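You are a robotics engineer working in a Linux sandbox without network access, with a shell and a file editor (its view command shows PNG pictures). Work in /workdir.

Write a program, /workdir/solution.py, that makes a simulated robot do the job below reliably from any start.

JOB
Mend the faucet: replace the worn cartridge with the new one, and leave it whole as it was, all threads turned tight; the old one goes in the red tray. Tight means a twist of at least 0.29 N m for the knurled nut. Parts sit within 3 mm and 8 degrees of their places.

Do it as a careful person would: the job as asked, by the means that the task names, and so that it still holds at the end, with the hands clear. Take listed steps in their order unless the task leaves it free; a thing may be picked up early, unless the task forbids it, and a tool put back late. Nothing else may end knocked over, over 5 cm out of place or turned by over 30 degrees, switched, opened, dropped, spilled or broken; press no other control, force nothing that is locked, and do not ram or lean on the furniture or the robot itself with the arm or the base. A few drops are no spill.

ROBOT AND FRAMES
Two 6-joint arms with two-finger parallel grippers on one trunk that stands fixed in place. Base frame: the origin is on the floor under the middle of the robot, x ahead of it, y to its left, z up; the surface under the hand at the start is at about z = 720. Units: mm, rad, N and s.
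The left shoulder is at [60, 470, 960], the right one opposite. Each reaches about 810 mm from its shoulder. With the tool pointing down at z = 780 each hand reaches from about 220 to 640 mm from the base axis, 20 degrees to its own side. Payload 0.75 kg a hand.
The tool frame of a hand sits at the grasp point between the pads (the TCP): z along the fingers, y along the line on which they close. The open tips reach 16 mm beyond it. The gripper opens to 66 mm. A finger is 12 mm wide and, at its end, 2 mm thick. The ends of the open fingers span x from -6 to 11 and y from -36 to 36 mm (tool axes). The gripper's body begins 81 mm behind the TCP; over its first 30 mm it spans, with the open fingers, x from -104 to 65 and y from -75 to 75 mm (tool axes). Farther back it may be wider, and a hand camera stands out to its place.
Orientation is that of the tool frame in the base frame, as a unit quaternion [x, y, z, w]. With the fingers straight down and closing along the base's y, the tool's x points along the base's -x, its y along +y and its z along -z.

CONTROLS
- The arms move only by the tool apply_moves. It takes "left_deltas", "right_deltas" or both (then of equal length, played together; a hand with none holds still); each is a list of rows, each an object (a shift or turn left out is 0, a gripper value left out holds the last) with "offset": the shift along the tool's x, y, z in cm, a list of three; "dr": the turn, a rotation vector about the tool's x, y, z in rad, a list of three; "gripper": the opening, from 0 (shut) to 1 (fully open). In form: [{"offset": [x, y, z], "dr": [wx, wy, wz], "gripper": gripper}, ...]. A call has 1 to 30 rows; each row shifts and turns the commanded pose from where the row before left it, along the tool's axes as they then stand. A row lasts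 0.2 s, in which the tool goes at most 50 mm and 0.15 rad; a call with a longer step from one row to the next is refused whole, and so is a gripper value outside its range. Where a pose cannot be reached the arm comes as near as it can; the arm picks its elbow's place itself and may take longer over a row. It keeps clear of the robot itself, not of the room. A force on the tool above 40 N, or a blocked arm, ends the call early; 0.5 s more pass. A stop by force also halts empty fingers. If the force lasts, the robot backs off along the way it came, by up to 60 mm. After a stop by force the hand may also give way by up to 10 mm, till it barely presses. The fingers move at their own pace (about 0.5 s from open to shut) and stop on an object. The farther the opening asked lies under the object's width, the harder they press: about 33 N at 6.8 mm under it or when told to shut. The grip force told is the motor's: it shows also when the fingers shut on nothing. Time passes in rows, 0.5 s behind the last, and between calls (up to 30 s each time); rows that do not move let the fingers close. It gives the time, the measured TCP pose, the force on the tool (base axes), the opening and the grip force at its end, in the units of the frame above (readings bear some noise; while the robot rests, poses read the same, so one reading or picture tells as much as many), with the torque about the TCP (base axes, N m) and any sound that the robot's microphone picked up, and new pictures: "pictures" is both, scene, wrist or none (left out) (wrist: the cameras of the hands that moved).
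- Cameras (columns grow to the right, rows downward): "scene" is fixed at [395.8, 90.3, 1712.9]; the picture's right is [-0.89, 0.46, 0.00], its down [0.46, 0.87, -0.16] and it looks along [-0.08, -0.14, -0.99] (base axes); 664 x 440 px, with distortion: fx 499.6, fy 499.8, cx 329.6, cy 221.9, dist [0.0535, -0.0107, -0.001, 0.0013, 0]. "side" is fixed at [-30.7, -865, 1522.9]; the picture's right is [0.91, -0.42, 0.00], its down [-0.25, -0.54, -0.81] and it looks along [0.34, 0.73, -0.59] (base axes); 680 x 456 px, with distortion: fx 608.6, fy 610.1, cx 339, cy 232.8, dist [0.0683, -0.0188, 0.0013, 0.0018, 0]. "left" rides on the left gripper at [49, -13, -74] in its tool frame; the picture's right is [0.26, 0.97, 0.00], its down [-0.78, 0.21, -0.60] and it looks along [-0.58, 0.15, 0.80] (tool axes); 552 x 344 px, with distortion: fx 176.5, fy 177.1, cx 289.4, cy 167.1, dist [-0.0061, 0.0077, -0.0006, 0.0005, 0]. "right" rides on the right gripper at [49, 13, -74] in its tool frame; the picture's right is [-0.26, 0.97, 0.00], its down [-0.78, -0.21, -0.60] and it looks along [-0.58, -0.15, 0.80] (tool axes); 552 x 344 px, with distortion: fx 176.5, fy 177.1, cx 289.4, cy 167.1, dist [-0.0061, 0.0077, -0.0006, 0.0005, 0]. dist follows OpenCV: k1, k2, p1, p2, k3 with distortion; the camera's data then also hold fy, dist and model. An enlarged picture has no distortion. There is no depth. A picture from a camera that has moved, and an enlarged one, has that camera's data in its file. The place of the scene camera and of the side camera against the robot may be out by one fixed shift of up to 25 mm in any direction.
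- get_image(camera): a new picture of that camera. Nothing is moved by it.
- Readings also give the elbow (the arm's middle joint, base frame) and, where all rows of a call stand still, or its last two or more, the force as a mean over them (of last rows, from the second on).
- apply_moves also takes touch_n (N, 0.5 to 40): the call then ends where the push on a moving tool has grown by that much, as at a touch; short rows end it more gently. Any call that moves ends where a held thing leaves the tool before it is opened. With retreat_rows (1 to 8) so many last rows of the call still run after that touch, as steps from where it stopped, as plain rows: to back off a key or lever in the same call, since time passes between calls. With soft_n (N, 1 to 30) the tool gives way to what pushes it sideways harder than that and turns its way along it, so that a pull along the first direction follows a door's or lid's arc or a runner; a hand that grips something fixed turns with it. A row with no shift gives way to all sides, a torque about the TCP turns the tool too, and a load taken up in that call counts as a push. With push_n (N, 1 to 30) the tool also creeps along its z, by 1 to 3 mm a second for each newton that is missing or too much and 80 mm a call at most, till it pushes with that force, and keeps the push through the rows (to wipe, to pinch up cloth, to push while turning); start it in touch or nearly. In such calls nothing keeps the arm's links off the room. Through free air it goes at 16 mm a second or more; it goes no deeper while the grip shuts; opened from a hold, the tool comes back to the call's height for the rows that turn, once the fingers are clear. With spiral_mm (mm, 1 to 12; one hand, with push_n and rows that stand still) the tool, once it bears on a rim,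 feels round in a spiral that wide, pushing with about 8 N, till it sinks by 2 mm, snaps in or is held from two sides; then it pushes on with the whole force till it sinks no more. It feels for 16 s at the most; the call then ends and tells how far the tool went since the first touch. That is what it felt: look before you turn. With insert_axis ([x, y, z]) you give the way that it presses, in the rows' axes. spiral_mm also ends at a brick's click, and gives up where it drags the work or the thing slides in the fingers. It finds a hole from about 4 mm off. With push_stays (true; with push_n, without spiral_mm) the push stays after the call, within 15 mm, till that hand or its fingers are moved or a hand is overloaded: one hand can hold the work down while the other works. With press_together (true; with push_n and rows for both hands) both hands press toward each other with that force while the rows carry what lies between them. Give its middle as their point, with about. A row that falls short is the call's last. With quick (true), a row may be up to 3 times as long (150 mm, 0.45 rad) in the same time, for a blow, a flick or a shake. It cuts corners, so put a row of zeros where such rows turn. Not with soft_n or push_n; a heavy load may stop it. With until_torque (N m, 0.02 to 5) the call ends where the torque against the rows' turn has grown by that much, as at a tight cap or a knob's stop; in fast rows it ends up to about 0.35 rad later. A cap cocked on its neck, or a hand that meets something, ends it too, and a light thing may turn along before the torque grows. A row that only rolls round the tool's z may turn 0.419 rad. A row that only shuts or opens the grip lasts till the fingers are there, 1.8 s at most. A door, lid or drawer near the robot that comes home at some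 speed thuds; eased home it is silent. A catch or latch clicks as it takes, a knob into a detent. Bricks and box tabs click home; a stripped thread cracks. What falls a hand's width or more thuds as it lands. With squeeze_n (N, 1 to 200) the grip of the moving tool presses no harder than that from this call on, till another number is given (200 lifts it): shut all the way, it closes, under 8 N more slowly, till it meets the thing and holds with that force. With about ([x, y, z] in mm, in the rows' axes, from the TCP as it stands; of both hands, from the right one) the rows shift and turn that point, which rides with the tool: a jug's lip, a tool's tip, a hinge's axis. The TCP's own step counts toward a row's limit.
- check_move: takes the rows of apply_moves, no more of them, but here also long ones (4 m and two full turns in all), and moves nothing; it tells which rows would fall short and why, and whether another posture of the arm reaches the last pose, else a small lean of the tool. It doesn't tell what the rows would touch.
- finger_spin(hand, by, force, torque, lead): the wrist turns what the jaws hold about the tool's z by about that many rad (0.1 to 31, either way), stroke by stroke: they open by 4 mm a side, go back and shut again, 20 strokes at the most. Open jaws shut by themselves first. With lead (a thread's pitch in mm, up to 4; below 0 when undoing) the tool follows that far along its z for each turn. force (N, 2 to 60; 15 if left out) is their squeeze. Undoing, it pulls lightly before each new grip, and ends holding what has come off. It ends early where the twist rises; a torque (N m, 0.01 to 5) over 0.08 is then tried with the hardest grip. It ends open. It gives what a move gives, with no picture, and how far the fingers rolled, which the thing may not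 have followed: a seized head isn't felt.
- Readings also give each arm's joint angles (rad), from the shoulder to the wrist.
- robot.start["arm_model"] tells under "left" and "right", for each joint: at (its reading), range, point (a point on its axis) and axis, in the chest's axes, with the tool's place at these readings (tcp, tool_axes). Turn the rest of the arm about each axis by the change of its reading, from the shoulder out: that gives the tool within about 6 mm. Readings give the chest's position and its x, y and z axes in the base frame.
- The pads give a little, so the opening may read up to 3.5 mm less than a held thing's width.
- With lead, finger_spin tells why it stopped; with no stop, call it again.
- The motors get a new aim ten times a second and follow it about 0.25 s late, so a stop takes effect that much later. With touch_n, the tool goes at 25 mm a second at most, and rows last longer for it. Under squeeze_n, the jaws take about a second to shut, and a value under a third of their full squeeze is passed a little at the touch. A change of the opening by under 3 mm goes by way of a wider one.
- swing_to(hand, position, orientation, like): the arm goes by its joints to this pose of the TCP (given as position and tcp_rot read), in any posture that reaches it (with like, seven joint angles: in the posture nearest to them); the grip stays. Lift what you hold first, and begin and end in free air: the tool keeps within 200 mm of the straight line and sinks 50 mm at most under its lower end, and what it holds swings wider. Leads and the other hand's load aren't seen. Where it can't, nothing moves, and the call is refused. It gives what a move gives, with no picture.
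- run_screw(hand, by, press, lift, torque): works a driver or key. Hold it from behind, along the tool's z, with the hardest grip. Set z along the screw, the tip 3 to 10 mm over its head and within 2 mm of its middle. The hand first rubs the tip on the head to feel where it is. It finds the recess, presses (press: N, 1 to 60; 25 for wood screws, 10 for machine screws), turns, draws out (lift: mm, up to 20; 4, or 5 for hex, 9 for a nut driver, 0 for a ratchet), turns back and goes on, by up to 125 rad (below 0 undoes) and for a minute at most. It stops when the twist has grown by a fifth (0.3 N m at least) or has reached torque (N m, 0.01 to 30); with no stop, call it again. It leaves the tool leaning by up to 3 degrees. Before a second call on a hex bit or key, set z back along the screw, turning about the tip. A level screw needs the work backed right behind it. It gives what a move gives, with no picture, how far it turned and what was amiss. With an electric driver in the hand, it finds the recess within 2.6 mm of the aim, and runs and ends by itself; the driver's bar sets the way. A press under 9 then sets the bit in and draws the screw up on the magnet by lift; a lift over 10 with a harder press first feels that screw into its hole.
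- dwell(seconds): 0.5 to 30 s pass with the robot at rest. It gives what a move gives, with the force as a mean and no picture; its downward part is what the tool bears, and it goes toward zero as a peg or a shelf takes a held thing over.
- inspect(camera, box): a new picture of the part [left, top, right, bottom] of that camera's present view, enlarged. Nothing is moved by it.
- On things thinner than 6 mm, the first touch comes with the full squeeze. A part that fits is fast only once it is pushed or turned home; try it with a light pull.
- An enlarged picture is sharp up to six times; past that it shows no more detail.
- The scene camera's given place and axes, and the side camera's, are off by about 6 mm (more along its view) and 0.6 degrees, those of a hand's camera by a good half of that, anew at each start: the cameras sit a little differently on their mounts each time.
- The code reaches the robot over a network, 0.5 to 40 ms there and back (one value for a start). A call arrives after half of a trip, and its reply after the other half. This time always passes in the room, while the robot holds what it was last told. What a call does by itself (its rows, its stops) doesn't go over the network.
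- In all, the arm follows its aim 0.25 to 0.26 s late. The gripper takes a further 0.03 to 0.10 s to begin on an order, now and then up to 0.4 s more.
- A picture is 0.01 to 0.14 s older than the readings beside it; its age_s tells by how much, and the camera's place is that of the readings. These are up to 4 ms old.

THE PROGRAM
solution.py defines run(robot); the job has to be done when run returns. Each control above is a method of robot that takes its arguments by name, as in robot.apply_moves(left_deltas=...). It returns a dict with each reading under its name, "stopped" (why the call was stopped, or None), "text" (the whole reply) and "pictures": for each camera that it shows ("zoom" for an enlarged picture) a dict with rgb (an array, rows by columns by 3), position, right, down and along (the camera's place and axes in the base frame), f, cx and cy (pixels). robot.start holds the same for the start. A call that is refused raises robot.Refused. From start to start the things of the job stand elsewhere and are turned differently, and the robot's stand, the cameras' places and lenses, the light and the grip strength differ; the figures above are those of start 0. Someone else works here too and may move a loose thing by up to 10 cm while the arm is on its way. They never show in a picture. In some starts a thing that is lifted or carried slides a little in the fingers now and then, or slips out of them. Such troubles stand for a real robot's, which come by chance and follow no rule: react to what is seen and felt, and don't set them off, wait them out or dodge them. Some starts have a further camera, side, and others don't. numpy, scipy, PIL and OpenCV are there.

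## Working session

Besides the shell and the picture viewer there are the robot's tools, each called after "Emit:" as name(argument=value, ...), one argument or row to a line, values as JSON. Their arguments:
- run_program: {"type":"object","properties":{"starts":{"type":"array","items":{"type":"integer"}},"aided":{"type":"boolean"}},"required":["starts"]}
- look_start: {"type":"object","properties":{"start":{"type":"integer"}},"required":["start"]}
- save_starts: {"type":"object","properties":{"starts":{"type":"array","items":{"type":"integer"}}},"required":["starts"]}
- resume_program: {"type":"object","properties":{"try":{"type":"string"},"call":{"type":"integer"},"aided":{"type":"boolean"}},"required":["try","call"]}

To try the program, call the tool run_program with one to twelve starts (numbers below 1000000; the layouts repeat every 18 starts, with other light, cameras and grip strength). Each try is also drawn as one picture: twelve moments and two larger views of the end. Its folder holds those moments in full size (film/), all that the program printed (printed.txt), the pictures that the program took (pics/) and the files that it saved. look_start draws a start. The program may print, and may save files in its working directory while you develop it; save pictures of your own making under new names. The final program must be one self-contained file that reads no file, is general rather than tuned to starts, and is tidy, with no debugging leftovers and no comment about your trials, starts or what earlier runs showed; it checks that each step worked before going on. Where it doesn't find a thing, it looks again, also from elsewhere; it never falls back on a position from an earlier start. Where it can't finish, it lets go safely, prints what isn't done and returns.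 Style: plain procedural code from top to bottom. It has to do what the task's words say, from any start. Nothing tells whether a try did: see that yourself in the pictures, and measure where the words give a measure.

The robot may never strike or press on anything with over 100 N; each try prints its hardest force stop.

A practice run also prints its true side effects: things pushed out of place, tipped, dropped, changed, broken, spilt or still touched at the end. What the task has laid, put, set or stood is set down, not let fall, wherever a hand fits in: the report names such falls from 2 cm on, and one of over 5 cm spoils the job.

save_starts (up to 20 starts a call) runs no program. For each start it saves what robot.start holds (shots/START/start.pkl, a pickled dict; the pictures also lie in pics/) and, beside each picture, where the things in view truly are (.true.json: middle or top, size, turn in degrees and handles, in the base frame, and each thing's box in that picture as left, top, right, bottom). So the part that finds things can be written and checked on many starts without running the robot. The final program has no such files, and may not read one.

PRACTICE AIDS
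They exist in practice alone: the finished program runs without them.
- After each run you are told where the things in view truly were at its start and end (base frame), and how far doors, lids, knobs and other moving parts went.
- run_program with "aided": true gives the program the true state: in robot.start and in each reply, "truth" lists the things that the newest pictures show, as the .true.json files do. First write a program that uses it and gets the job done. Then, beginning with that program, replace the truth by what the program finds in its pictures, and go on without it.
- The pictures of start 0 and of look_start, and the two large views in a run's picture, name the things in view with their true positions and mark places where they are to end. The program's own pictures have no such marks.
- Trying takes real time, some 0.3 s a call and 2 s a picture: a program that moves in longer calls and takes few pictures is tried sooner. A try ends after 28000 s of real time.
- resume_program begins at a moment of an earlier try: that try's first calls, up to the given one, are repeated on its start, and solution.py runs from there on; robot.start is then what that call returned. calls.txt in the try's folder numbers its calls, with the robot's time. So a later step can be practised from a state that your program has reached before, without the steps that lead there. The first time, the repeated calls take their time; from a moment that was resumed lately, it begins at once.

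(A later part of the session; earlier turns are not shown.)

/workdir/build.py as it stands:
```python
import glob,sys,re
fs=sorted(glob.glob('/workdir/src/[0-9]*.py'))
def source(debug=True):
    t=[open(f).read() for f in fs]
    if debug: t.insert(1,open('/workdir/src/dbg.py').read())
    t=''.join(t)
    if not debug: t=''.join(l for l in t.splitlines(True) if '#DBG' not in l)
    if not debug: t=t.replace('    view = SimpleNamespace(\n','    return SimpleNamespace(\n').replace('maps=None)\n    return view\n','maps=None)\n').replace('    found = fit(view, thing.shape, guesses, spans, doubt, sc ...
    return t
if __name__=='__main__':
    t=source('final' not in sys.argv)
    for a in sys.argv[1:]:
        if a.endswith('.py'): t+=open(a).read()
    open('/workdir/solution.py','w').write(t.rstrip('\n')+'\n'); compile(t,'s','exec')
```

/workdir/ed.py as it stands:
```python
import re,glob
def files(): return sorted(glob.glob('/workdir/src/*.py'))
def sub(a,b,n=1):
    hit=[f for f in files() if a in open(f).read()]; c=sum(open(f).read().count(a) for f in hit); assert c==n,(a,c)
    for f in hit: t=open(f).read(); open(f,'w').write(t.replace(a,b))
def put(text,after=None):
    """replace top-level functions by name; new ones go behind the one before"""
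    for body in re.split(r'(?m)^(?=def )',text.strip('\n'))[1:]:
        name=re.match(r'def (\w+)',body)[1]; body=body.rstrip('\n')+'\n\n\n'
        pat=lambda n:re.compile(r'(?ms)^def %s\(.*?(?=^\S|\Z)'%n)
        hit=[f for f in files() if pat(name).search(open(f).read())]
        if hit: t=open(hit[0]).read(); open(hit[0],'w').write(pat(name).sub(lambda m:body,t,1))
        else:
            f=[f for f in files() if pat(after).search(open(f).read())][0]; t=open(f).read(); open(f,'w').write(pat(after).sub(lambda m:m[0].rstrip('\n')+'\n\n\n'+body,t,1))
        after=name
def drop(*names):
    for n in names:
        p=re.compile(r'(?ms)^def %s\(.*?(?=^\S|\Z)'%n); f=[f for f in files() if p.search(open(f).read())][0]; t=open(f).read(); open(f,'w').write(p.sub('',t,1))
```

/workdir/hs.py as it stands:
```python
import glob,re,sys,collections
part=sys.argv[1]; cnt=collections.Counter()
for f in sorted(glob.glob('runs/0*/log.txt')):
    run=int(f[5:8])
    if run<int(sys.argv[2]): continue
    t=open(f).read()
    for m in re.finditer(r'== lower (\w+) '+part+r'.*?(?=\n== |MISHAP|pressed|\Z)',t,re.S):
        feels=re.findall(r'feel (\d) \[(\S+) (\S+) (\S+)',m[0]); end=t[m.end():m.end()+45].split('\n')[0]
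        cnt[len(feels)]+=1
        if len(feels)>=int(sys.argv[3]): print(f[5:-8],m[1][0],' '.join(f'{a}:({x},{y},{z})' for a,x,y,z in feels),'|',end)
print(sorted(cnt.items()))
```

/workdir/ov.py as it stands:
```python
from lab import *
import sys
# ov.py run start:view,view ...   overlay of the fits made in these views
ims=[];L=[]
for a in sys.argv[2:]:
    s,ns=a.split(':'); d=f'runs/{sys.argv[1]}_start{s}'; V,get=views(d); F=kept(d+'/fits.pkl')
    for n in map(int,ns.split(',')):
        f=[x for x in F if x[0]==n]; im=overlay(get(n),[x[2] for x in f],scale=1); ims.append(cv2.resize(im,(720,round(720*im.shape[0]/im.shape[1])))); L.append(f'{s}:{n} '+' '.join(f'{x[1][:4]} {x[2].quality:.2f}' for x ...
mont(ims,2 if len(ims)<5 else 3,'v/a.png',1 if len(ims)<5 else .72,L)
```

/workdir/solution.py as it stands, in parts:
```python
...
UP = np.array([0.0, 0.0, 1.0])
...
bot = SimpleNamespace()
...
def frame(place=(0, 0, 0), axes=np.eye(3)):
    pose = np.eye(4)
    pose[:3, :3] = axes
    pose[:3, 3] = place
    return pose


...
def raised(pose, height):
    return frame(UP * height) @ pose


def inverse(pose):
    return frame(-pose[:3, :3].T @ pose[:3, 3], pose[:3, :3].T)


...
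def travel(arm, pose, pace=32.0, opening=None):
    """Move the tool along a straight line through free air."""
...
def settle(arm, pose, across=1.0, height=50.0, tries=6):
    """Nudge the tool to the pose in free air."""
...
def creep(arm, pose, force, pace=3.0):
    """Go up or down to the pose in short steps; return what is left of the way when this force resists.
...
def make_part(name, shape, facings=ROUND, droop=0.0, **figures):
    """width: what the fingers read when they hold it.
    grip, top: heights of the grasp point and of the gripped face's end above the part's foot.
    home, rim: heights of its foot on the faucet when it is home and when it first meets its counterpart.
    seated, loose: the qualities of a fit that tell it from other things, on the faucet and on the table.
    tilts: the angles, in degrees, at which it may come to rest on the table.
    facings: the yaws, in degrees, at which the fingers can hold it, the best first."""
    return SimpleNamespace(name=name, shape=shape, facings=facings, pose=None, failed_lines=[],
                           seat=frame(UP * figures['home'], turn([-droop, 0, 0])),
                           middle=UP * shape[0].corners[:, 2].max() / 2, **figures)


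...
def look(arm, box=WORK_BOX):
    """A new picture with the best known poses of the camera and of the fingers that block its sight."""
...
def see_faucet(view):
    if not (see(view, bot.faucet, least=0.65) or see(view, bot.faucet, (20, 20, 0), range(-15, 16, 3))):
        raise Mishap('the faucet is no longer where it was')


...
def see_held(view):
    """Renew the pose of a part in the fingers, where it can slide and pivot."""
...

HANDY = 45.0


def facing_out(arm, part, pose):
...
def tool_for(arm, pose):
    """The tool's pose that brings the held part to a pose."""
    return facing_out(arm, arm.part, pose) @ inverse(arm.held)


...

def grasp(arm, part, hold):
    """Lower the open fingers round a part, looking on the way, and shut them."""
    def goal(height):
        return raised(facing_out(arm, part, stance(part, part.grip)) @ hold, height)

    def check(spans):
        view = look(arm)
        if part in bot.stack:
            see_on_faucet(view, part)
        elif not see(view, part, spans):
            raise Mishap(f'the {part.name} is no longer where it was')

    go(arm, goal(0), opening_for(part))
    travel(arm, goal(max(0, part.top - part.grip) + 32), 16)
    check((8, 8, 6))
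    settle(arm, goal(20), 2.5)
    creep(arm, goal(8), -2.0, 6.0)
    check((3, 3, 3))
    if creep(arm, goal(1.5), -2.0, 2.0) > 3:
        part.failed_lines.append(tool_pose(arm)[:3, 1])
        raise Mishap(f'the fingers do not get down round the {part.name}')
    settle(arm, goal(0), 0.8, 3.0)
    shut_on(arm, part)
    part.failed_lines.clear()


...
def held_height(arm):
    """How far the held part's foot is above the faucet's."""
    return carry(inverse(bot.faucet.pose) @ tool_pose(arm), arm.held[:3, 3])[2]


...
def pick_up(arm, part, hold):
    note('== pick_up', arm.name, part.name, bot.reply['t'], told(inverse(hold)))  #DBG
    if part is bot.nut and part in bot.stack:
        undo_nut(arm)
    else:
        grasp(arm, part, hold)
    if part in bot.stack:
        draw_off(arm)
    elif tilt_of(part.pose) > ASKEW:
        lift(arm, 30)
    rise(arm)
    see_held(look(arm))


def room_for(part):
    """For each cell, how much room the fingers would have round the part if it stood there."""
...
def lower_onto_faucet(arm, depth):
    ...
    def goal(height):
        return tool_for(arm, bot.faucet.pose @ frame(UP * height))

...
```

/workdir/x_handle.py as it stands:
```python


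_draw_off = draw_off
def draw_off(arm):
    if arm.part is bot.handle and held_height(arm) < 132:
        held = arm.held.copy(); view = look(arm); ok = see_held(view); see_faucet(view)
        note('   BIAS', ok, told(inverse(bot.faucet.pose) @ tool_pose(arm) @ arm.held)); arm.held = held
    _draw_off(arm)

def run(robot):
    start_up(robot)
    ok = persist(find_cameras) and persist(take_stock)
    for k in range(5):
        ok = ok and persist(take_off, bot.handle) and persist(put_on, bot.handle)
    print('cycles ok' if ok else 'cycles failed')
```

Emit:
run_program(
  starts=[138,106,102,120,124,142,119,116],
  aided=true,
)

```text
start 138: the program ran to its end; ended at 1188 s after 980 calls; force stops 0; side effects: none; picture: runs/038_start138/film.png
truly, at the start (base frame, mm): new cartridge middle [293.0, -103.0, 758.0], turned 161.0 degrees; faucet handle middle [445.0, 98.0, 862.0], turned -90.0 degrees; dome cover middle [445.0, 64.0, 826.0], turned -90.0 degrees; scrap top [486.0, 369.0, 724.0], turned -86.0 degrees; spare faucet middle [445.0, 120.0, 770.0], turned -90.0 degrees; white tray middle [472.0, -179.0, 728.0], turned -87.0 degrees
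truly, at the end (base frame, mm): new cartridge middle [293.0, -103.0, 758.0], turned 161.0 degrees; faucet handle middle [445.0, 98.0, 862.0], turned -90.0 degrees; dome cover middle [445.0, 64.0, 826.0], turned -90.0 degrees; scrap top [486.0, 369.0, 724.0], turned -86.0 degrees; spare faucet middle [445.0, 119.0, 770.0], turned -90.0 degrees; white tray middle [472.0, -179.0, 728.0], turned -87.0 degrees; faucet leaflet middle [704.0, 201.0, 853.0], turned -86.0 degrees; red tray middle [486.0, 369.0, 728.0], turned -86.0 degrees; tea packet middle [430.0, -490.0, 731.0], turned -82.0 degrees; green welcome box left inner wall middle [326.0, -587.0, 721.0], turned to 0.0 degrees (shut 90.0, open 0.0); chocolate packet middle [540.0, -510.0, 728.0], turned -95.0 degrees
truly, parts that move: green welcome box left inner wall turns from 90 (shut) to 0 (open) degrees: 0 at the start, 0 to 0 on the way, 0 at the end
Setback: the handle is no longer where it was.
Setback: the fingers do not get down round the handle.
cycles ok

start 106: the program ran to its end; ended at 1003 s after 845 calls; force stops 4, the hardest at 40 N; side effects: none; picture: runs/038_start106/film.png
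truly, at the start (base frame, mm): new cartridge middle [450.0, -254.0, 762.0], turned -77.0 degrees; faucet handle middle [445.0, 48.0, 862.0], turned -90.0 degrees; dome cover middle [445.0, 14.0, 826.0], turned -90.0 degrees; scrap top [311.0, 305.0, 724.0], turned -96.0 degrees; red tray middle [311.0, 305.0, 728.0], turned -96.0 degrees; spare faucet middle [445.0, 70.0, 770.0], turned -90.0 degrees; white tray middle [451.0, -254.0, 728.0], turned -77.0 degrees
truly, at the end (base frame, mm): new cartridge middle [450.0, -254.0, 762.0], turned -77.0 degrees; faucet handle middle [445.0, 47.0, 862.0], turned -89.0 degrees; dome cover middle [445.0, 14.0, 826.0], turned -90.0 degrees; scrap top [311.0, 305.0, 724.0], turned -96.0 degrees; spare faucet middle [445.0, 69.0, 770.0], turned -90.0 degrees; faucet leaflet middle [666.0, -18.0, 853.0], turned -93.0 degrees; white tray middle [451.0, -254.0, 728.0], turned -77.0 degrees; red tray middle [311.0, 305.0, 728.0], turned -96.0 degrees; tea packet middle [430.0, -540.0, 731.0], turned -82.0 degrees
cycles ok

start 102: the program ran to its end; ended at 1037 s after 853 calls; force stops 2, the hardest at 40 N; side effects: none; picture: runs/038_start102/film.png
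truly, at the start (base frame, mm): new cartridge middle [293.0, -103.0, 758.0], turned 161.0 degrees; faucet handle middle [445.0, 98.0, 862.0], turned -90.0 degrees; dome cover middle [445.0, 64.0, 826.0], turned -90.0 degrees; scrap top [486.0, 369.0, 724.0], turned -86.0 degrees; spare faucet middle [445.0, 120.0, 770.0], turned -90.0 degrees; white tray middle [472.0, -179.0, 728.0], turned -87.0 degrees
truly, at the end (base frame, mm): new cartridge middle [293.0, -103.0, 758.0], turned 161.0 degrees; faucet handle middle [446.0, 98.0, 862.0], turned -90.0 degrees; dome cover middle [445.0, 64.0, 826.0], turned -90.0 degrees; scrap top [486.0, 369.0, 724.0], turned -86.0 degrees; spare faucet middle [445.0, 119.0, 770.0], turned -90.0 degrees; white tray middle [472.0, -179.0, 728.0], turned -87.0 degrees; faucet leaflet middle [704.0, 201.0, 853.0], turned -86.0 degrees; red tray middle [486.0, 369.0, 728.0], turned -86.0 degrees; tea packet middle [430.0, -490.0, 731.0], turned -82.0 degrees; green welcome box left inner wall middle [326.0, -587.0, 721.0], turned to 0.0 degrees (shut 90.0, open 0.0); chocolate packet middle [540.0, -510.0, 728.0], turned -95.0 degrees
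truly, parts that move: green welcome box left inner wall turns from 90 (shut) to 0 (open) degrees: 0 at the start, 0 to 0 on the way, 0 at the end
Setback: the handle is no longer where it was.
cycles ok

start 120: the program ran to its end; ended at 974 s after 806 calls; force stops 0; side effects: none; picture: runs/038_start120/film.png
truly, at the start (base frame, mm): new cartridge middle [293.0, -103.0, 758.0], turned 161.0 degrees; faucet handle middle [445.0, 98.0, 862.0], turned -90.0 degrees; dome cover middle [445.0, 64.0, 826.0], turned -90.0 degrees; scrap top [486.0, 369.0, 724.0], turned -86.0 degrees; spare faucet middle [445.0, 120.0, 770.0], turned -90.0 degrees; red tray middle [486.0, 369.0, 728.0], turned -86.0 degrees; faucet leaflet middle [704.0, 201.0, 853.0], turned -86.0 degrees; white tray middle [472.0, -179.0, 728.0], turned -87.0 degrees
truly, at the end (base frame, mm): new cartridge middle [293.0, -103.0, 758.0], turned 161.0 degrees; faucet handle middle [445.0, 98.0, 862.0], turned -90.0 degrees; dome cover middle [445.0, 64.0, 826.0], turned -90.0 degrees; scrap top [486.0, 369.0, 724.0], turned -86.0 degrees; spare faucet middle [445.0, 120.0, 770.0], turned -90.0 degrees; white tray middle [472.0, -179.0, 728.0], turned -87.0 degrees; faucet leaflet middle [704.0, 201.0, 853.0], turned -86.0 degrees; red tray middle [486.0, 369.0, 728.0], turned -86.0 degrees; tea packet middle [430.0, -490.0, 731.0], turned -82.0 degrees; green welcome box left inner wall middle [326.0, -587.0, 721.0], turned to 0.0 degrees (shut 90.0, open 0.0); chocolate packet middle [540.0, -510.0, 728.0], turned -95.0 degrees
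truly, parts that move: green welcome box left inner wall turns from 90 (shut) to 0 (open) degrees: 0 at the start, 0 to 0 on the way, 0 at the end
cycles ok

start 124: the program ran to its end; ended at 985 s after 623 calls; force stops 1, the hardest at 40 N; side effects: none; picture: runs/038_start124/film.png
truly, at the start (base frame, mm): new cartridge middle [450.0, -254.0, 762.0], turned -77.0 degrees; faucet handle middle [445.0, 48.0, 862.0], turned -90.0 degrees; dome cover middle [445.0, 14.0, 826.0], turned -90.0 degrees; scrap top [311.0, 305.0, 724.0], turned -96.0 degrees; spare faucet middle [445.0, 70.0, 770.0], turned -90.0 degrees; red tray middle [311.0, 305.0, 728.0], turned -96.0 degrees; white tray middle [451.0, -254.0, 728.0], turned -77.0 degrees
truly, at the end (base frame, mm): new cartridge middle [450.0, -254.0, 762.0], turned -77.0 degrees; faucet handle middle [172.0, 110.0, 737.0], turned -70.0 degrees; dome cover middle [445.0, 14.0, 826.0], turned -90.0 degrees; worn cartridge middle [444.0, 14.0, 824.0], turned -90.0 degrees; scrap top [311.0, 305.0, 724.0], turned -96.0 degrees; chocolate packet middle [540.0, -560.0, 728.0], turned -95.0 degrees; tea packet middle [430.0, -540.0, 731.0], turned -82.0 degrees; green welcome box left lid wing middle [497.0, -721.0, 721.0], turned to 0.0 degrees (shut 90.0, open 0.0); green welcome box left back ear middle [411.0, -710.0, 721.0], turned to 0.0 degrees (shut 90.0, open 0.0); green welcome box left inner wall middle [326.0, -637.0, 721.0], turned to 0.0 degrees (shut 90.0, open 0.0); green welcome box left wall top middle [326.0, -669.0, 721.0], turned to 0.0 degrees (shut 90.0, open 0.0); green welcome box left outer wall middle [326.0, -702.0, 721.0], turned to -0.0 degrees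 (shut 90.0, open 0.0); green welcome box tuck flap middle [577.0, -830.0, 721.0], turned to -0.0 degrees (shut 90.0, open 0.0); green welcome box lid middle [496.0, -830.0, 721.0], turned to -0.0 degrees (shut 90.0, open 0.0); red tray middle [311.0, 305.0, 728.0], turned -96.0 degrees; white tray middle [451.0, -254.0, 728.0], turned -77.0 degrees
truly, parts that move: green welcome box left inner wall turns from 90 (shut) to 0 (open) degrees: 0 at the start, 0 to 0 on the way, 0 at the end; green welcome box left wall top turns from 90 (shut) to 0 (open) degrees: 0 at the start, 0 to 0 on the way, 0 at the end; green welcome box left outer wall turns from 90 (shut) to 0 (open) degrees: -0 at the start, -0 to -0 on the way, -0 at the end; green welcome box left front ear turns from 90 (shut) to 0 (open) degrees: -0 at the start, -0 to -0 on the way, -0 at the end; green welcome box left back ear turns from 90 (shut) to 0 (open) degrees: 0 at the start, 0 to 0 on the way, 0 at the end; green welcome box left lid wing turns from 90 (shut) to 0 (open) degrees: 0 at the start, 0 to 0 on the way, 0 at the end; green welcome box front wall turns from 90 (shut) to 0 (open) degrees: 0 at the start, 0 to 0 on the way, 0 at the end; green welcome box back wall turns from 90 (shut) to 0 (open) degrees: -0 at the start, -0 to -0 on the way, -0 at the end
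Setback: the handle slipped out of the fingers.
Setback: the handle was not found.
cycles failed

start 142: the program ran to its end; ended at 913 s after 766 calls; force stops 0; side effects: none; picture: runs/038_start142/film.png
truly, at the start (base frame, mm): new cartridge middle [450.0, -254.0, 762.0], turned -77.0 degrees; faucet handle middle [445.0, 48.0, 862.0], turned -90.0 degrees; dome cover middle [445.0, 14.0, 826.0], turned -90.0 degrees; scrap top [311.0, 306.0, 724.0], turned -96.0 degrees; spare faucet middle [445.0, 70.0, 770.0], turned -90.0 degrees; red tray middle [311.0, 306.0, 728.0], turned -96.0 degrees; white tray middle [451.0, -254.0, 728.0], turned -77.0 degrees
truly, at the end (base frame, mm): new cartridge middle [450.0, -254.0, 762.0], turned -77.0 degrees; faucet handle middle [445.0, 48.0, 862.0], turned -90.0 degrees; dome cover middle [445.0, 14.0, 826.0], turned -90.0 degrees; scrap top [311.0, 306.0, 724.0], turned -96.0 degrees; spare faucet middle [445.0, 70.0, 770.0], turned -90.0 degrees; faucet leaflet middle [666.0, -18.0, 853.0], turned -93.0 degrees; white tray middle [451.0, -254.0, 728.0], turned -77.0 degrees; red tray middle [311.0, 306.0, 728.0], turned -96.0 degrees; tea packet middle [430.0, -540.0, 731.0], turned -82.0 degrees
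truly, parts that move: green welcome box left inner wall turns from 90 (shut) to 0 (open) degrees: 0 at the start, 0 to 0 on the way, 0 at the end
cycles ok

start 119: the program ran to its end; ended at 573 s after 480 calls; force stops 1, the hardest at 40 N; side effects: mx handle is still touched; picture: runs/038_start119/film.png
truly, at the start (base frame, mm): new cartridge middle [556.0, -274.0, 758.0], turned 89.0 degrees; faucet handle middle [495.0, -52.0, 862.0], turned -90.0 degrees; dome cover middle [495.0, -86.0, 826.0], turned -90.0 degrees; scrap top [517.0, 275.0, 724.0], turned -84.0 degrees; spare faucet middle [495.0, -30.0, 770.0], turned -90.0 degrees; red tray middle [517.0, 275.0, 728.0], turned -84.0 degrees; white tray middle [402.0, -369.0, 728.0], turned -80.0 degrees
truly, at the end (base frame, mm): new cartridge middle [556.0, -274.0, 758.0], turned 89.0 degrees; faucet handle middle [313.0, -79.0, 740.0], turned -89.0 degrees; dome cover middle [495.0, -86.0, 826.0], turned -90.0 degrees; worn cartridge middle [493.0, -86.0, 824.0], turned -90.0 degrees; scrap top [517.0, 275.0, 724.0], turned -84.0 degrees; spare faucet middle [495.0, -31.0, 770.0], turned -90.0 degrees; white tray middle [402.0, -369.0, 728.0], turned -80.0 degrees; red tray middle [517.0, 275.0, 728.0], turned -84.0 degrees; side rail middle [490.0, 561.0, 742.0], turned 0.0 degrees
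Setback: the handle found no level ground.
Setback: the handle found no level ground.
Setback: the handle found no level ground.
Setback: the handle found no level ground.
Setback: the handle found no level ground.
Setback: the handle found no level ground.
Setback: the handle found no level ground.
cycles failed

start 116: the program ran to its end; ended at 878 s after 780 calls; force stops 0; side effects: none; picture: runs/038_start116/film.png
truly, at the start (base frame, mm): new cartridge middle [287.0, -191.0, 758.0], turned -69.0 degrees; faucet handle middle [395.0, -102.0, 862.0], turned -90.0 degrees; dome cover middle [395.0, -136.0, 826.0], turned -90.0 degrees; scrap top [326.0, 256.0, 724.0], turned -110.0 degrees; spare faucet middle [395.0, -80.0, 770.0], turned -90.0 degrees; white tray middle [360.0, -346.0, 728.0], turned -59.0 degrees; red tray middle [326.0, 256.0, 728.0], turned -110.0 degrees; faucet leaflet middle [664.0, -62.0, 853.0], turned -107.0 degrees
truly, at the end (base frame, mm): new cartridge middle [287.0, -191.0, 758.0], turned -69.0 degrees; faucet handle middle [395.0, -102.0, 862.0], turned -90.0 degrees; dome cover middle [395.0, -136.0, 826.0], turned -90.0 degrees; scrap top [326.0, 256.0, 724.0], turned -110.0 degrees; spare faucet middle [395.0, -81.0, 770.0], turned -90.0 degrees; white tray middle [360.0, -346.0, 728.0], turned -59.0 degrees; faucet leaflet middle [664.0, -62.0, 853.0], turned -107.0 degrees; red tray middle [326.0, 256.0, 728.0], turned -110.0 degrees; side rail middle [390.0, 511.0, 742.0], turned 0.0 degrees; side rail middle [390.0, 565.0, 742.0], turned 0.0 degrees
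truly, parts that move: green welcome box left inner wall turns from 90 (shut) to 0 (open) degrees: 0 at the start, 0 to 0 on the way, 0 at the end
cycles ok
```

```bash
cd /workdir && python3 hs.py handle 38 2 | cut -c1-170; for s in 138 106 102 120 124 142 119 116; do echo $s $(grep BIAS runs/038_start$s/log.txt | awk '{print "("$3","$4","$5")"}' | tr -d '['); done; grep -n "==\|MISHAP\|LEAN\|held\|pressed\|ON " runs/038_start119/log.txt | cut -c1-110 | awk '/MISHAP/{c++} c<2' | tail -22; cat tl.sh
```

```text
038_start102 l 3:(0.6,-0.2,141.5) 5:(1.2,-1.4,141.5) | pressed [0.1 1.4 126.3 0.8 -3.6 -0.6]
038_start102 l 3:(0.6,-0.2,141.3) 5:(0.4,-1.3,141.3) | pressed [-0.3 1.3 126.5 0.9 -2.9 0.1]
038_start120 l 3:(0.4,-0.8,139.5) 5:(-1.1,-1.9,131.4) | pressed [-1.2 0.6 124.7 0.7 -0.6 2.3]
038_start120 l 3:(1.1,0.3,140.6) 5:(0.5,0.3,139.5) | pressed [-0.6 1.9 124.9 0.6 -3.3 0.7]
038_start138 l 3:(0.4,-1.2,140.2) 5:(-0.6,0.0,129.5) | pressed [-1.0 2.1 125.5 0.5 -0.5 1.1]
038_start138 l 3:(0.7,-1.4,140.8) 5:(0.7,-2.1,140.2) 0:(1.3,-3.2,140.3) 3:(0.7,-0.2,140.5) 5:(-0.2,-4.0,139.9) 0:(-0.6,-5.4,139.9) 3:(-0.2,1.7,138.4) | pressed [-0.4 2.5 
038_start142 l 3:(-0.9,-1.2,139.4) 5:(-0.9,-2.1,138.7) | pressed [-1.1 0.2 125.6 0.9 -1.8 -0.2]
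[(0, 6), (1, 21), (2, 6), (7, 1)]
138 (-1.0,1.7,125.4) (-0.3,1.5,125.6) (-0.7,1.7,125.4) (-0.6,1.4,127.8) (-0.5,1.4,125.3)
106 (0.4,0.6,129.3) (0.5,0.5,128.6) (0.3,0.8,129.7) (0.4,0.9,129.8) (0.5,0.6,129.7)
102 (-0.6,1.2,125.8) (-0.5,-0.2,126.5) (-0.5,1.2,125.8) (-0.3,1.1,125.9) (-0.2,1.1,125.8)
120 (-0.4,1.2,125.4) (-0.9,1.5,125.6) (-0.5,0.4,126.0) (-0.2,1.2,125.3) (-0.1,0.2,125.8)
124 (0.1,0.4,126.1) (0.3,0.4,126.4) (0.6,0.5,126.4)
142 (-0.0,1.5,125.6) (-0.0,1.4,125.5) (-0.4,1.7,125.3) (-0.2,1.6,125.3) (-0.1,1.5,125.5)
119 (0.6,2.4,124.9) (0.6,2.4,124.8) (0.6,2.2,125.2)
116 (0.4,1.1,125.5) (0.3,0.8,125.8) (0.0,2.3,125.2) (0.3,1.0,126.2) (0.1,1.0,125.2)
658:    held 68 handle q 0.77 [2.0 0.3 -2.0 0.2 -3.9 1.1] span 4
661:   LEAN True [0.0 -0.3 127.6 0.4 -3.4 -1.1]
669:   pressed [2.6 0.2 125.8 0.3 -3.3 -1.1]
688:   ON handle [0.1 -0.3 126.8 -0.3 2.1 0.1]
699:== find handle 419.7
711:== pick_up right handle 424.6 [4.4 -0.0 21.9 -8.0 0.0 90.0]
720:   ON handle [-0.0 -0.4 126.9 -0.2 2.2 0.1]
734:   ON handle [0.1 -0.4 126.7 -0.5 2.0 -0.3]
744:    held 76 handle q 0.74 [-1.4 -0.1 2.1 0.0 -2.7 0.2] span 4
764:    held 77 handle q 0.29 [-1.1 0.6 15.7 -0.2 -3.2 -2.4] span 4
766:    held 77 handle q 0.42 [-4.8 0.8 19.7 0.1 -13.4 0.3] span 12
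775:    held 79 handle q 0.35 [-0.8 0.4 14.5 -0.1 -0.8 -1.2] span 4
777:    held 79 handle q 0.44 [-6.0 0.7 20.2 -0.0 -16.0 -0.1] span 12
781:== put_down right handle 461.8 [310.0 -114.0 720.0 0.0 0.0 0.8]
782:    held 80 handle q 0.32 [0.0 0.5 5.6 -0.1 9.3 0.4] span 4
784:    held 80 handle q 0.41 [-3.9 0.8 19.7 0.0 -6.3 -0.6] span 12
794:MISHAP the handle found no level ground Traceback (most recent call last):
818:    held 82 handle q 0.36 [-0.6 0.5 14.1 -0.1 0.3 -2.9] span 4
820:    held 82 handle q 0.43 [-5.8 0.7 19.8 0.0 -15.4 -0.2] span 12
824:== put_down right handle 479.3 [310.0 -114.0 720.0 0.0 0.0 0.8]
825:    held 83 handle q 0.29 [-1.0 0.7 15.2 0.0 -4.1 0.2] span 4
827:    held 83 handle q 0.44 [-10.6 0.5 2.1 -0.1 2.1 0.7] span 12
#!/bin/bash
# tl.sh run start pattern n [nth]: compact log before the nth match
awk -v p="$3" -v k="${5:-1}" '{print} $0~p{c++; if(c>=k) exit}' runs/$1_start$2/log.txt | tail -$4 | tr -s ' ' | sed -E 's/ dq \[[^]]*\]//; s/ step \[[^]]*\]//; s/-0\.0\b/0/g; s/ F \[[^]]*\]//; s/strain/s/; s/\.0([] ,])/\1/g; s/\{.stops so.*//' | awk '/^ nudge/{n=$0;next} /^ \./{print $0 n; n=""; next} {print}' | cut -c1-190
```

```bash
cd /workdir && python3 ov.py 038 119:76,119:77,119:80,119:83 >/dev/null 2>&1; grep -n "see 7[67] handle\|see 80 handle" runs/038_start119/log.txt | cut -c1-150; sed -n 744,793p runs/038_start119/log.txt | grep "^ *\." | tr -s ' ' | sed -E 's/ dq \[[^]]*\]//; s/ F \[[^]]*\]//' | cut -c1-100; ./tl.sh 038 124 MISHAP 14 | cut -c1-150
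```

```text
745:    see 76 handle q 0.74 [491.1 -82.7 844.9 -0.4 -0.8 0.3] TRUE [495.0, -52.0, 863.0] -91.0 2 [844.0, 882.0]
765:    see 77 handle q 0.29 [485.8 -80.0 887.0 -0.9 -1.9 2.5] TRUE [489.0, -50.0, 904.0] -90.0 14 [879.0, 928.0]
767:    see 77 handle q 0.42 [485.6 -72.2 883.8 -0.9 -12.0 -0.2] TRUE [489.0, -50.0, 904.0] -90.0 14 [879.0, 928.0]
783:    see 80 handle q 0.32 [306.2 -118.2 737.0 0.3 9.4 1.0] TRUE [311.0, -82.0, 742.0] -90.0 13 [719.0, 766.0]
785:    see 80 handle q 0.41 [305.5 -106.5 723.5 0.4 -6.2 1.8] TRUE [311.0, -82.0, 742.0] -90.0 13 [719.0, 766.0]
 . 441.7 r 4 [493.0 -84.0 867.6] lag [-2 59 6 -4 -13 -6] 0.11 w 41.9 33.2 {'stops so far': '1, the h
 . 442.8 r 3 [492.8 -84.3 869.6] lag [-4 62 6 -5 -17 -9] 0.05 w 41.9 33.2 {'stops so far': '1, the h
 . 444.0 r 3 [492.6 -84.4 870.9] lag [-6 68 4 -4 -21 -11] -0.01 w 41.9 32.7 {'stops so far': '1, the
 . 445.1 r 3 [491.2 -84.1 872.0] lag [-6 72 6 -4 -24 -11] 0.03 w 41.9 33.2 {'stops so far': '1, the 
 . 446.3 r 3 [489.8 -84.0 874.9] lag [-5 76 2 -4 -15 -9] 0.0 w 41.9 32.9 {'stops so far': '1, the ha
 . 447.9 r 3 [490.3 -85.5 889.3] lag [-5 57 2 -8 -2 3] -0.01 w 42.0 33.0 {'stops so far': '1, the ha
 . 449.7 r 6 [488.5 -83.4 921.9] lag [-2 61 9 -4 1 -2] -0.02 w 42.0 32.9 {'stops so far': '1, the ha
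 . 454.3 r 13 [309.3 -114.3 962.9] lag [-1 41 3 -5 4 5] 0.09 w 42.0 32.6 {'stops so far': '1, the ha
 . 456.8 r 6 [309.2 -114.0 920.4] lag [3 4 -1 -6 8 7] 0.08 w 42.0 32.8 {'stops so far': '1, the hard
 . 461.8 r 14 [309.5 -114.9 762.0] lag [-5 5 2 1 1 -7] 0.08 w 42.0 32.4 {'stops so far': '1, the har
 . 463.5 r 2 [311.0 -112.5 760.4] lag [-2 3 1 1 3 -1] 0.11 w 42.0 33.4 {'stops so far': '1, the hard
 . 464.5 r 2 [311.0 -112.2 760.5] lag [-2 -4 0 1 6 -1] 0.11 w 42.0 33.3 {'stops so far': '1, the har
 . 465.2 r 1 [311.2 -112.1 760.4] lag [-1 -11 0 -3 4 6] 0.1 w 42.0 32.7 {'stops so far': '1, the har
 . 466.0 r 1 [311.3 -111.7 760.2] lag [-1 -17 0 -3 2 6] 0.16 w 42.0 33.2 {'stops so far': '1, the ha
 crept [0.7 -0.4 0.5 0.1 1 0.4] s 0.0
 see 87 handle q 0.76 [297.7 108.5 717.1 4.1 -1.3 2] TRUE [299, 143, 737] -89 0 [720, 755]
 . 538.7 l 2 [298.4 112.2 745.5] lag [0 2 2 3 2 -6] -0.05 w 64.5 0  nudge [-1.9 0.2 -8.7 0 1.1 1.4] climb -2 s 0.0
 . 539.6 l 2 [298.5 113.9 742.3] lag [-2 5 1 5 11 -13] -0.08 w 64.5 0.1  nudge [0.7 0.3 -5.7 0 0.4 0.3] climb -2 s 0.0
 . 540.5 l 2 [299.2 113.2 739.9] lag [-2 6 0 -4 12 1] -0.02 w 64.5 0  nudge [0.7 -1.5 -2.6 -0.3 0.1 0.4] climb -2 s 0.0
 crept [-0.1 -0.7 -0.2 -0.2 0.5 -0.2] s 0.0
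 settled [-0.1 -0.7 -1.7 -0.2 0.5 -0.2] 0
 . 542.2 l 1 [300.3 111.2 740.3] lag [-2 6 1 14 -3 -13] -0.21 w 42.2 32.9 
 . 545 l 14 [302.3 109.3 887.9] lag [-5 93 64 38 -117 -50] -0.06 w 0 25.6 STOP stopped in row 12 (left hand): the held thing left the tool; the comman
 set_aim 545.7 [0 20 10 -5 -4 2] 
MISHAP the handle slipped out of the fingers Traceback (most recent call last):
```

View /workdir/v/a.png

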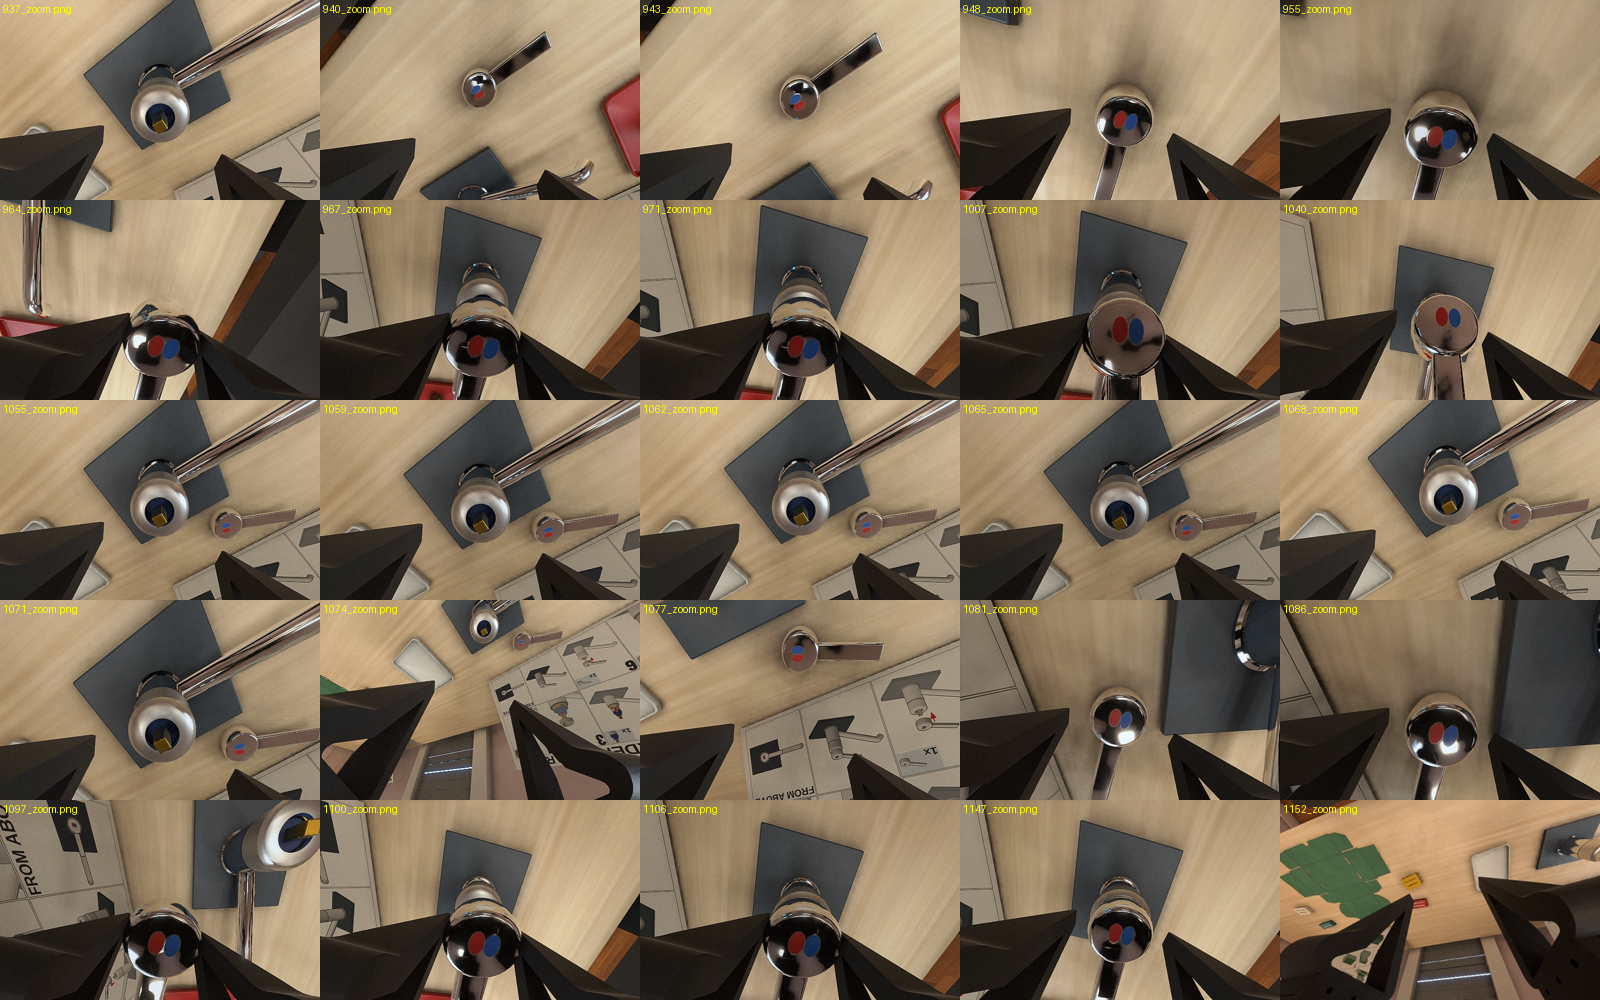

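```bash
cd /workdir && cat > e14.py <<'EOF'
from ed import *
sub('''    see_held(look(arm))
    travel(arm, tool_for(arm, raised(spot, 25)), 16)
''','''    height = 25 if see_held(look(arm)) else 25 + SLIDE
    travel(arm, tool_for(arm, raised(spot, height)), 16)
''')
sub('''    see_held(look(arm))
    settle(arm, tool_for(arm, raised(spot, 20)), 4.0)
    if not 1 < creep(arm, tool_for(arm, raised(spot, -18)), -1.5) < 30:
''','''    doubt = 0 if see_held(look(arm)) else SLIDE
    settle(arm, tool_for(arm, raised(spot, 20)), 4.0)
    if not 1 < creep(arm, tool_for(arm, raised(spot, -18)), -1.5) < 30 + doubt:
''')
sub('''HANDY = 45.0
''','''HANDY = 45.0
SLIDE = 25.0
''')
sub("pose=None, failed_lines=[],","pose=None, failed_lines=[], centre=(0, 0),")
put('''
def learn_centre(arm):
    """Note where on the faucet the held part seems to be while it still sits there, to aim at that later."""
    view = look(arm)
    see_faucet(view)
    if see_held(view) and held_height(arm) < arm.part.home + 5:
        arm.part.centre = (inverse(bot.faucet.pose) @ view.tool @ arm.held)[:2, 3].clip(-2, 2)
''','held_height')
sub('''        grasp(arm, part, hold)
    if part in bot.stack:
        draw_off(arm)
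''','''        grasp(arm, part, hold)
    if part is bot.handle and part in bot.stack:
        learn_centre(arm)
    if part in bot.stack:
        draw_off(arm)
''')
sub("bot.faucet.pose @ frame(UP * height))","bot.faucet.pose @ frame((*part.centre, height)))")
EOF
python3 e14.py && python3 build.py final && python3 lint.py && awk 'length>120' solution.py; python3 - <<'EOF'
t=open('/workdir/x_handle.py').read()
open('/workdir/x_handle.py','w').write('\n\n'+t[t.index('def run'):])
EOF
python3 build.py x_handle.py; python3 ov.py 038 119:76,119:77,119:80,119:83 2>&1 | tail -3
```

```text
unused top: ['run']
red_coloured unused {'wood'}
unused fields {None}
fields read but never set {'start', 'inspect', 'apply_moves', 'equations', 'swing_to', 'x', 'Refused'}
    s,ns=a.split(':'); d=f'runs/{sys.argv[1]}_start{s}'; V,get=views(d); F=kept(d+'/fits.pkl')
    ^^^^
ValueError: too many values to unpack (expected 2)
```

```bash
cd /workdir && python3 ov.py 038 119:76,77 2>&1 | tail -3
```

```text
    with open(f,'rb') as h:
         ~~~~^^^^^^^^
FileNotFoundError: [Errno 2] No such file or directory: 'runs/038_start119/start.pkl'
```

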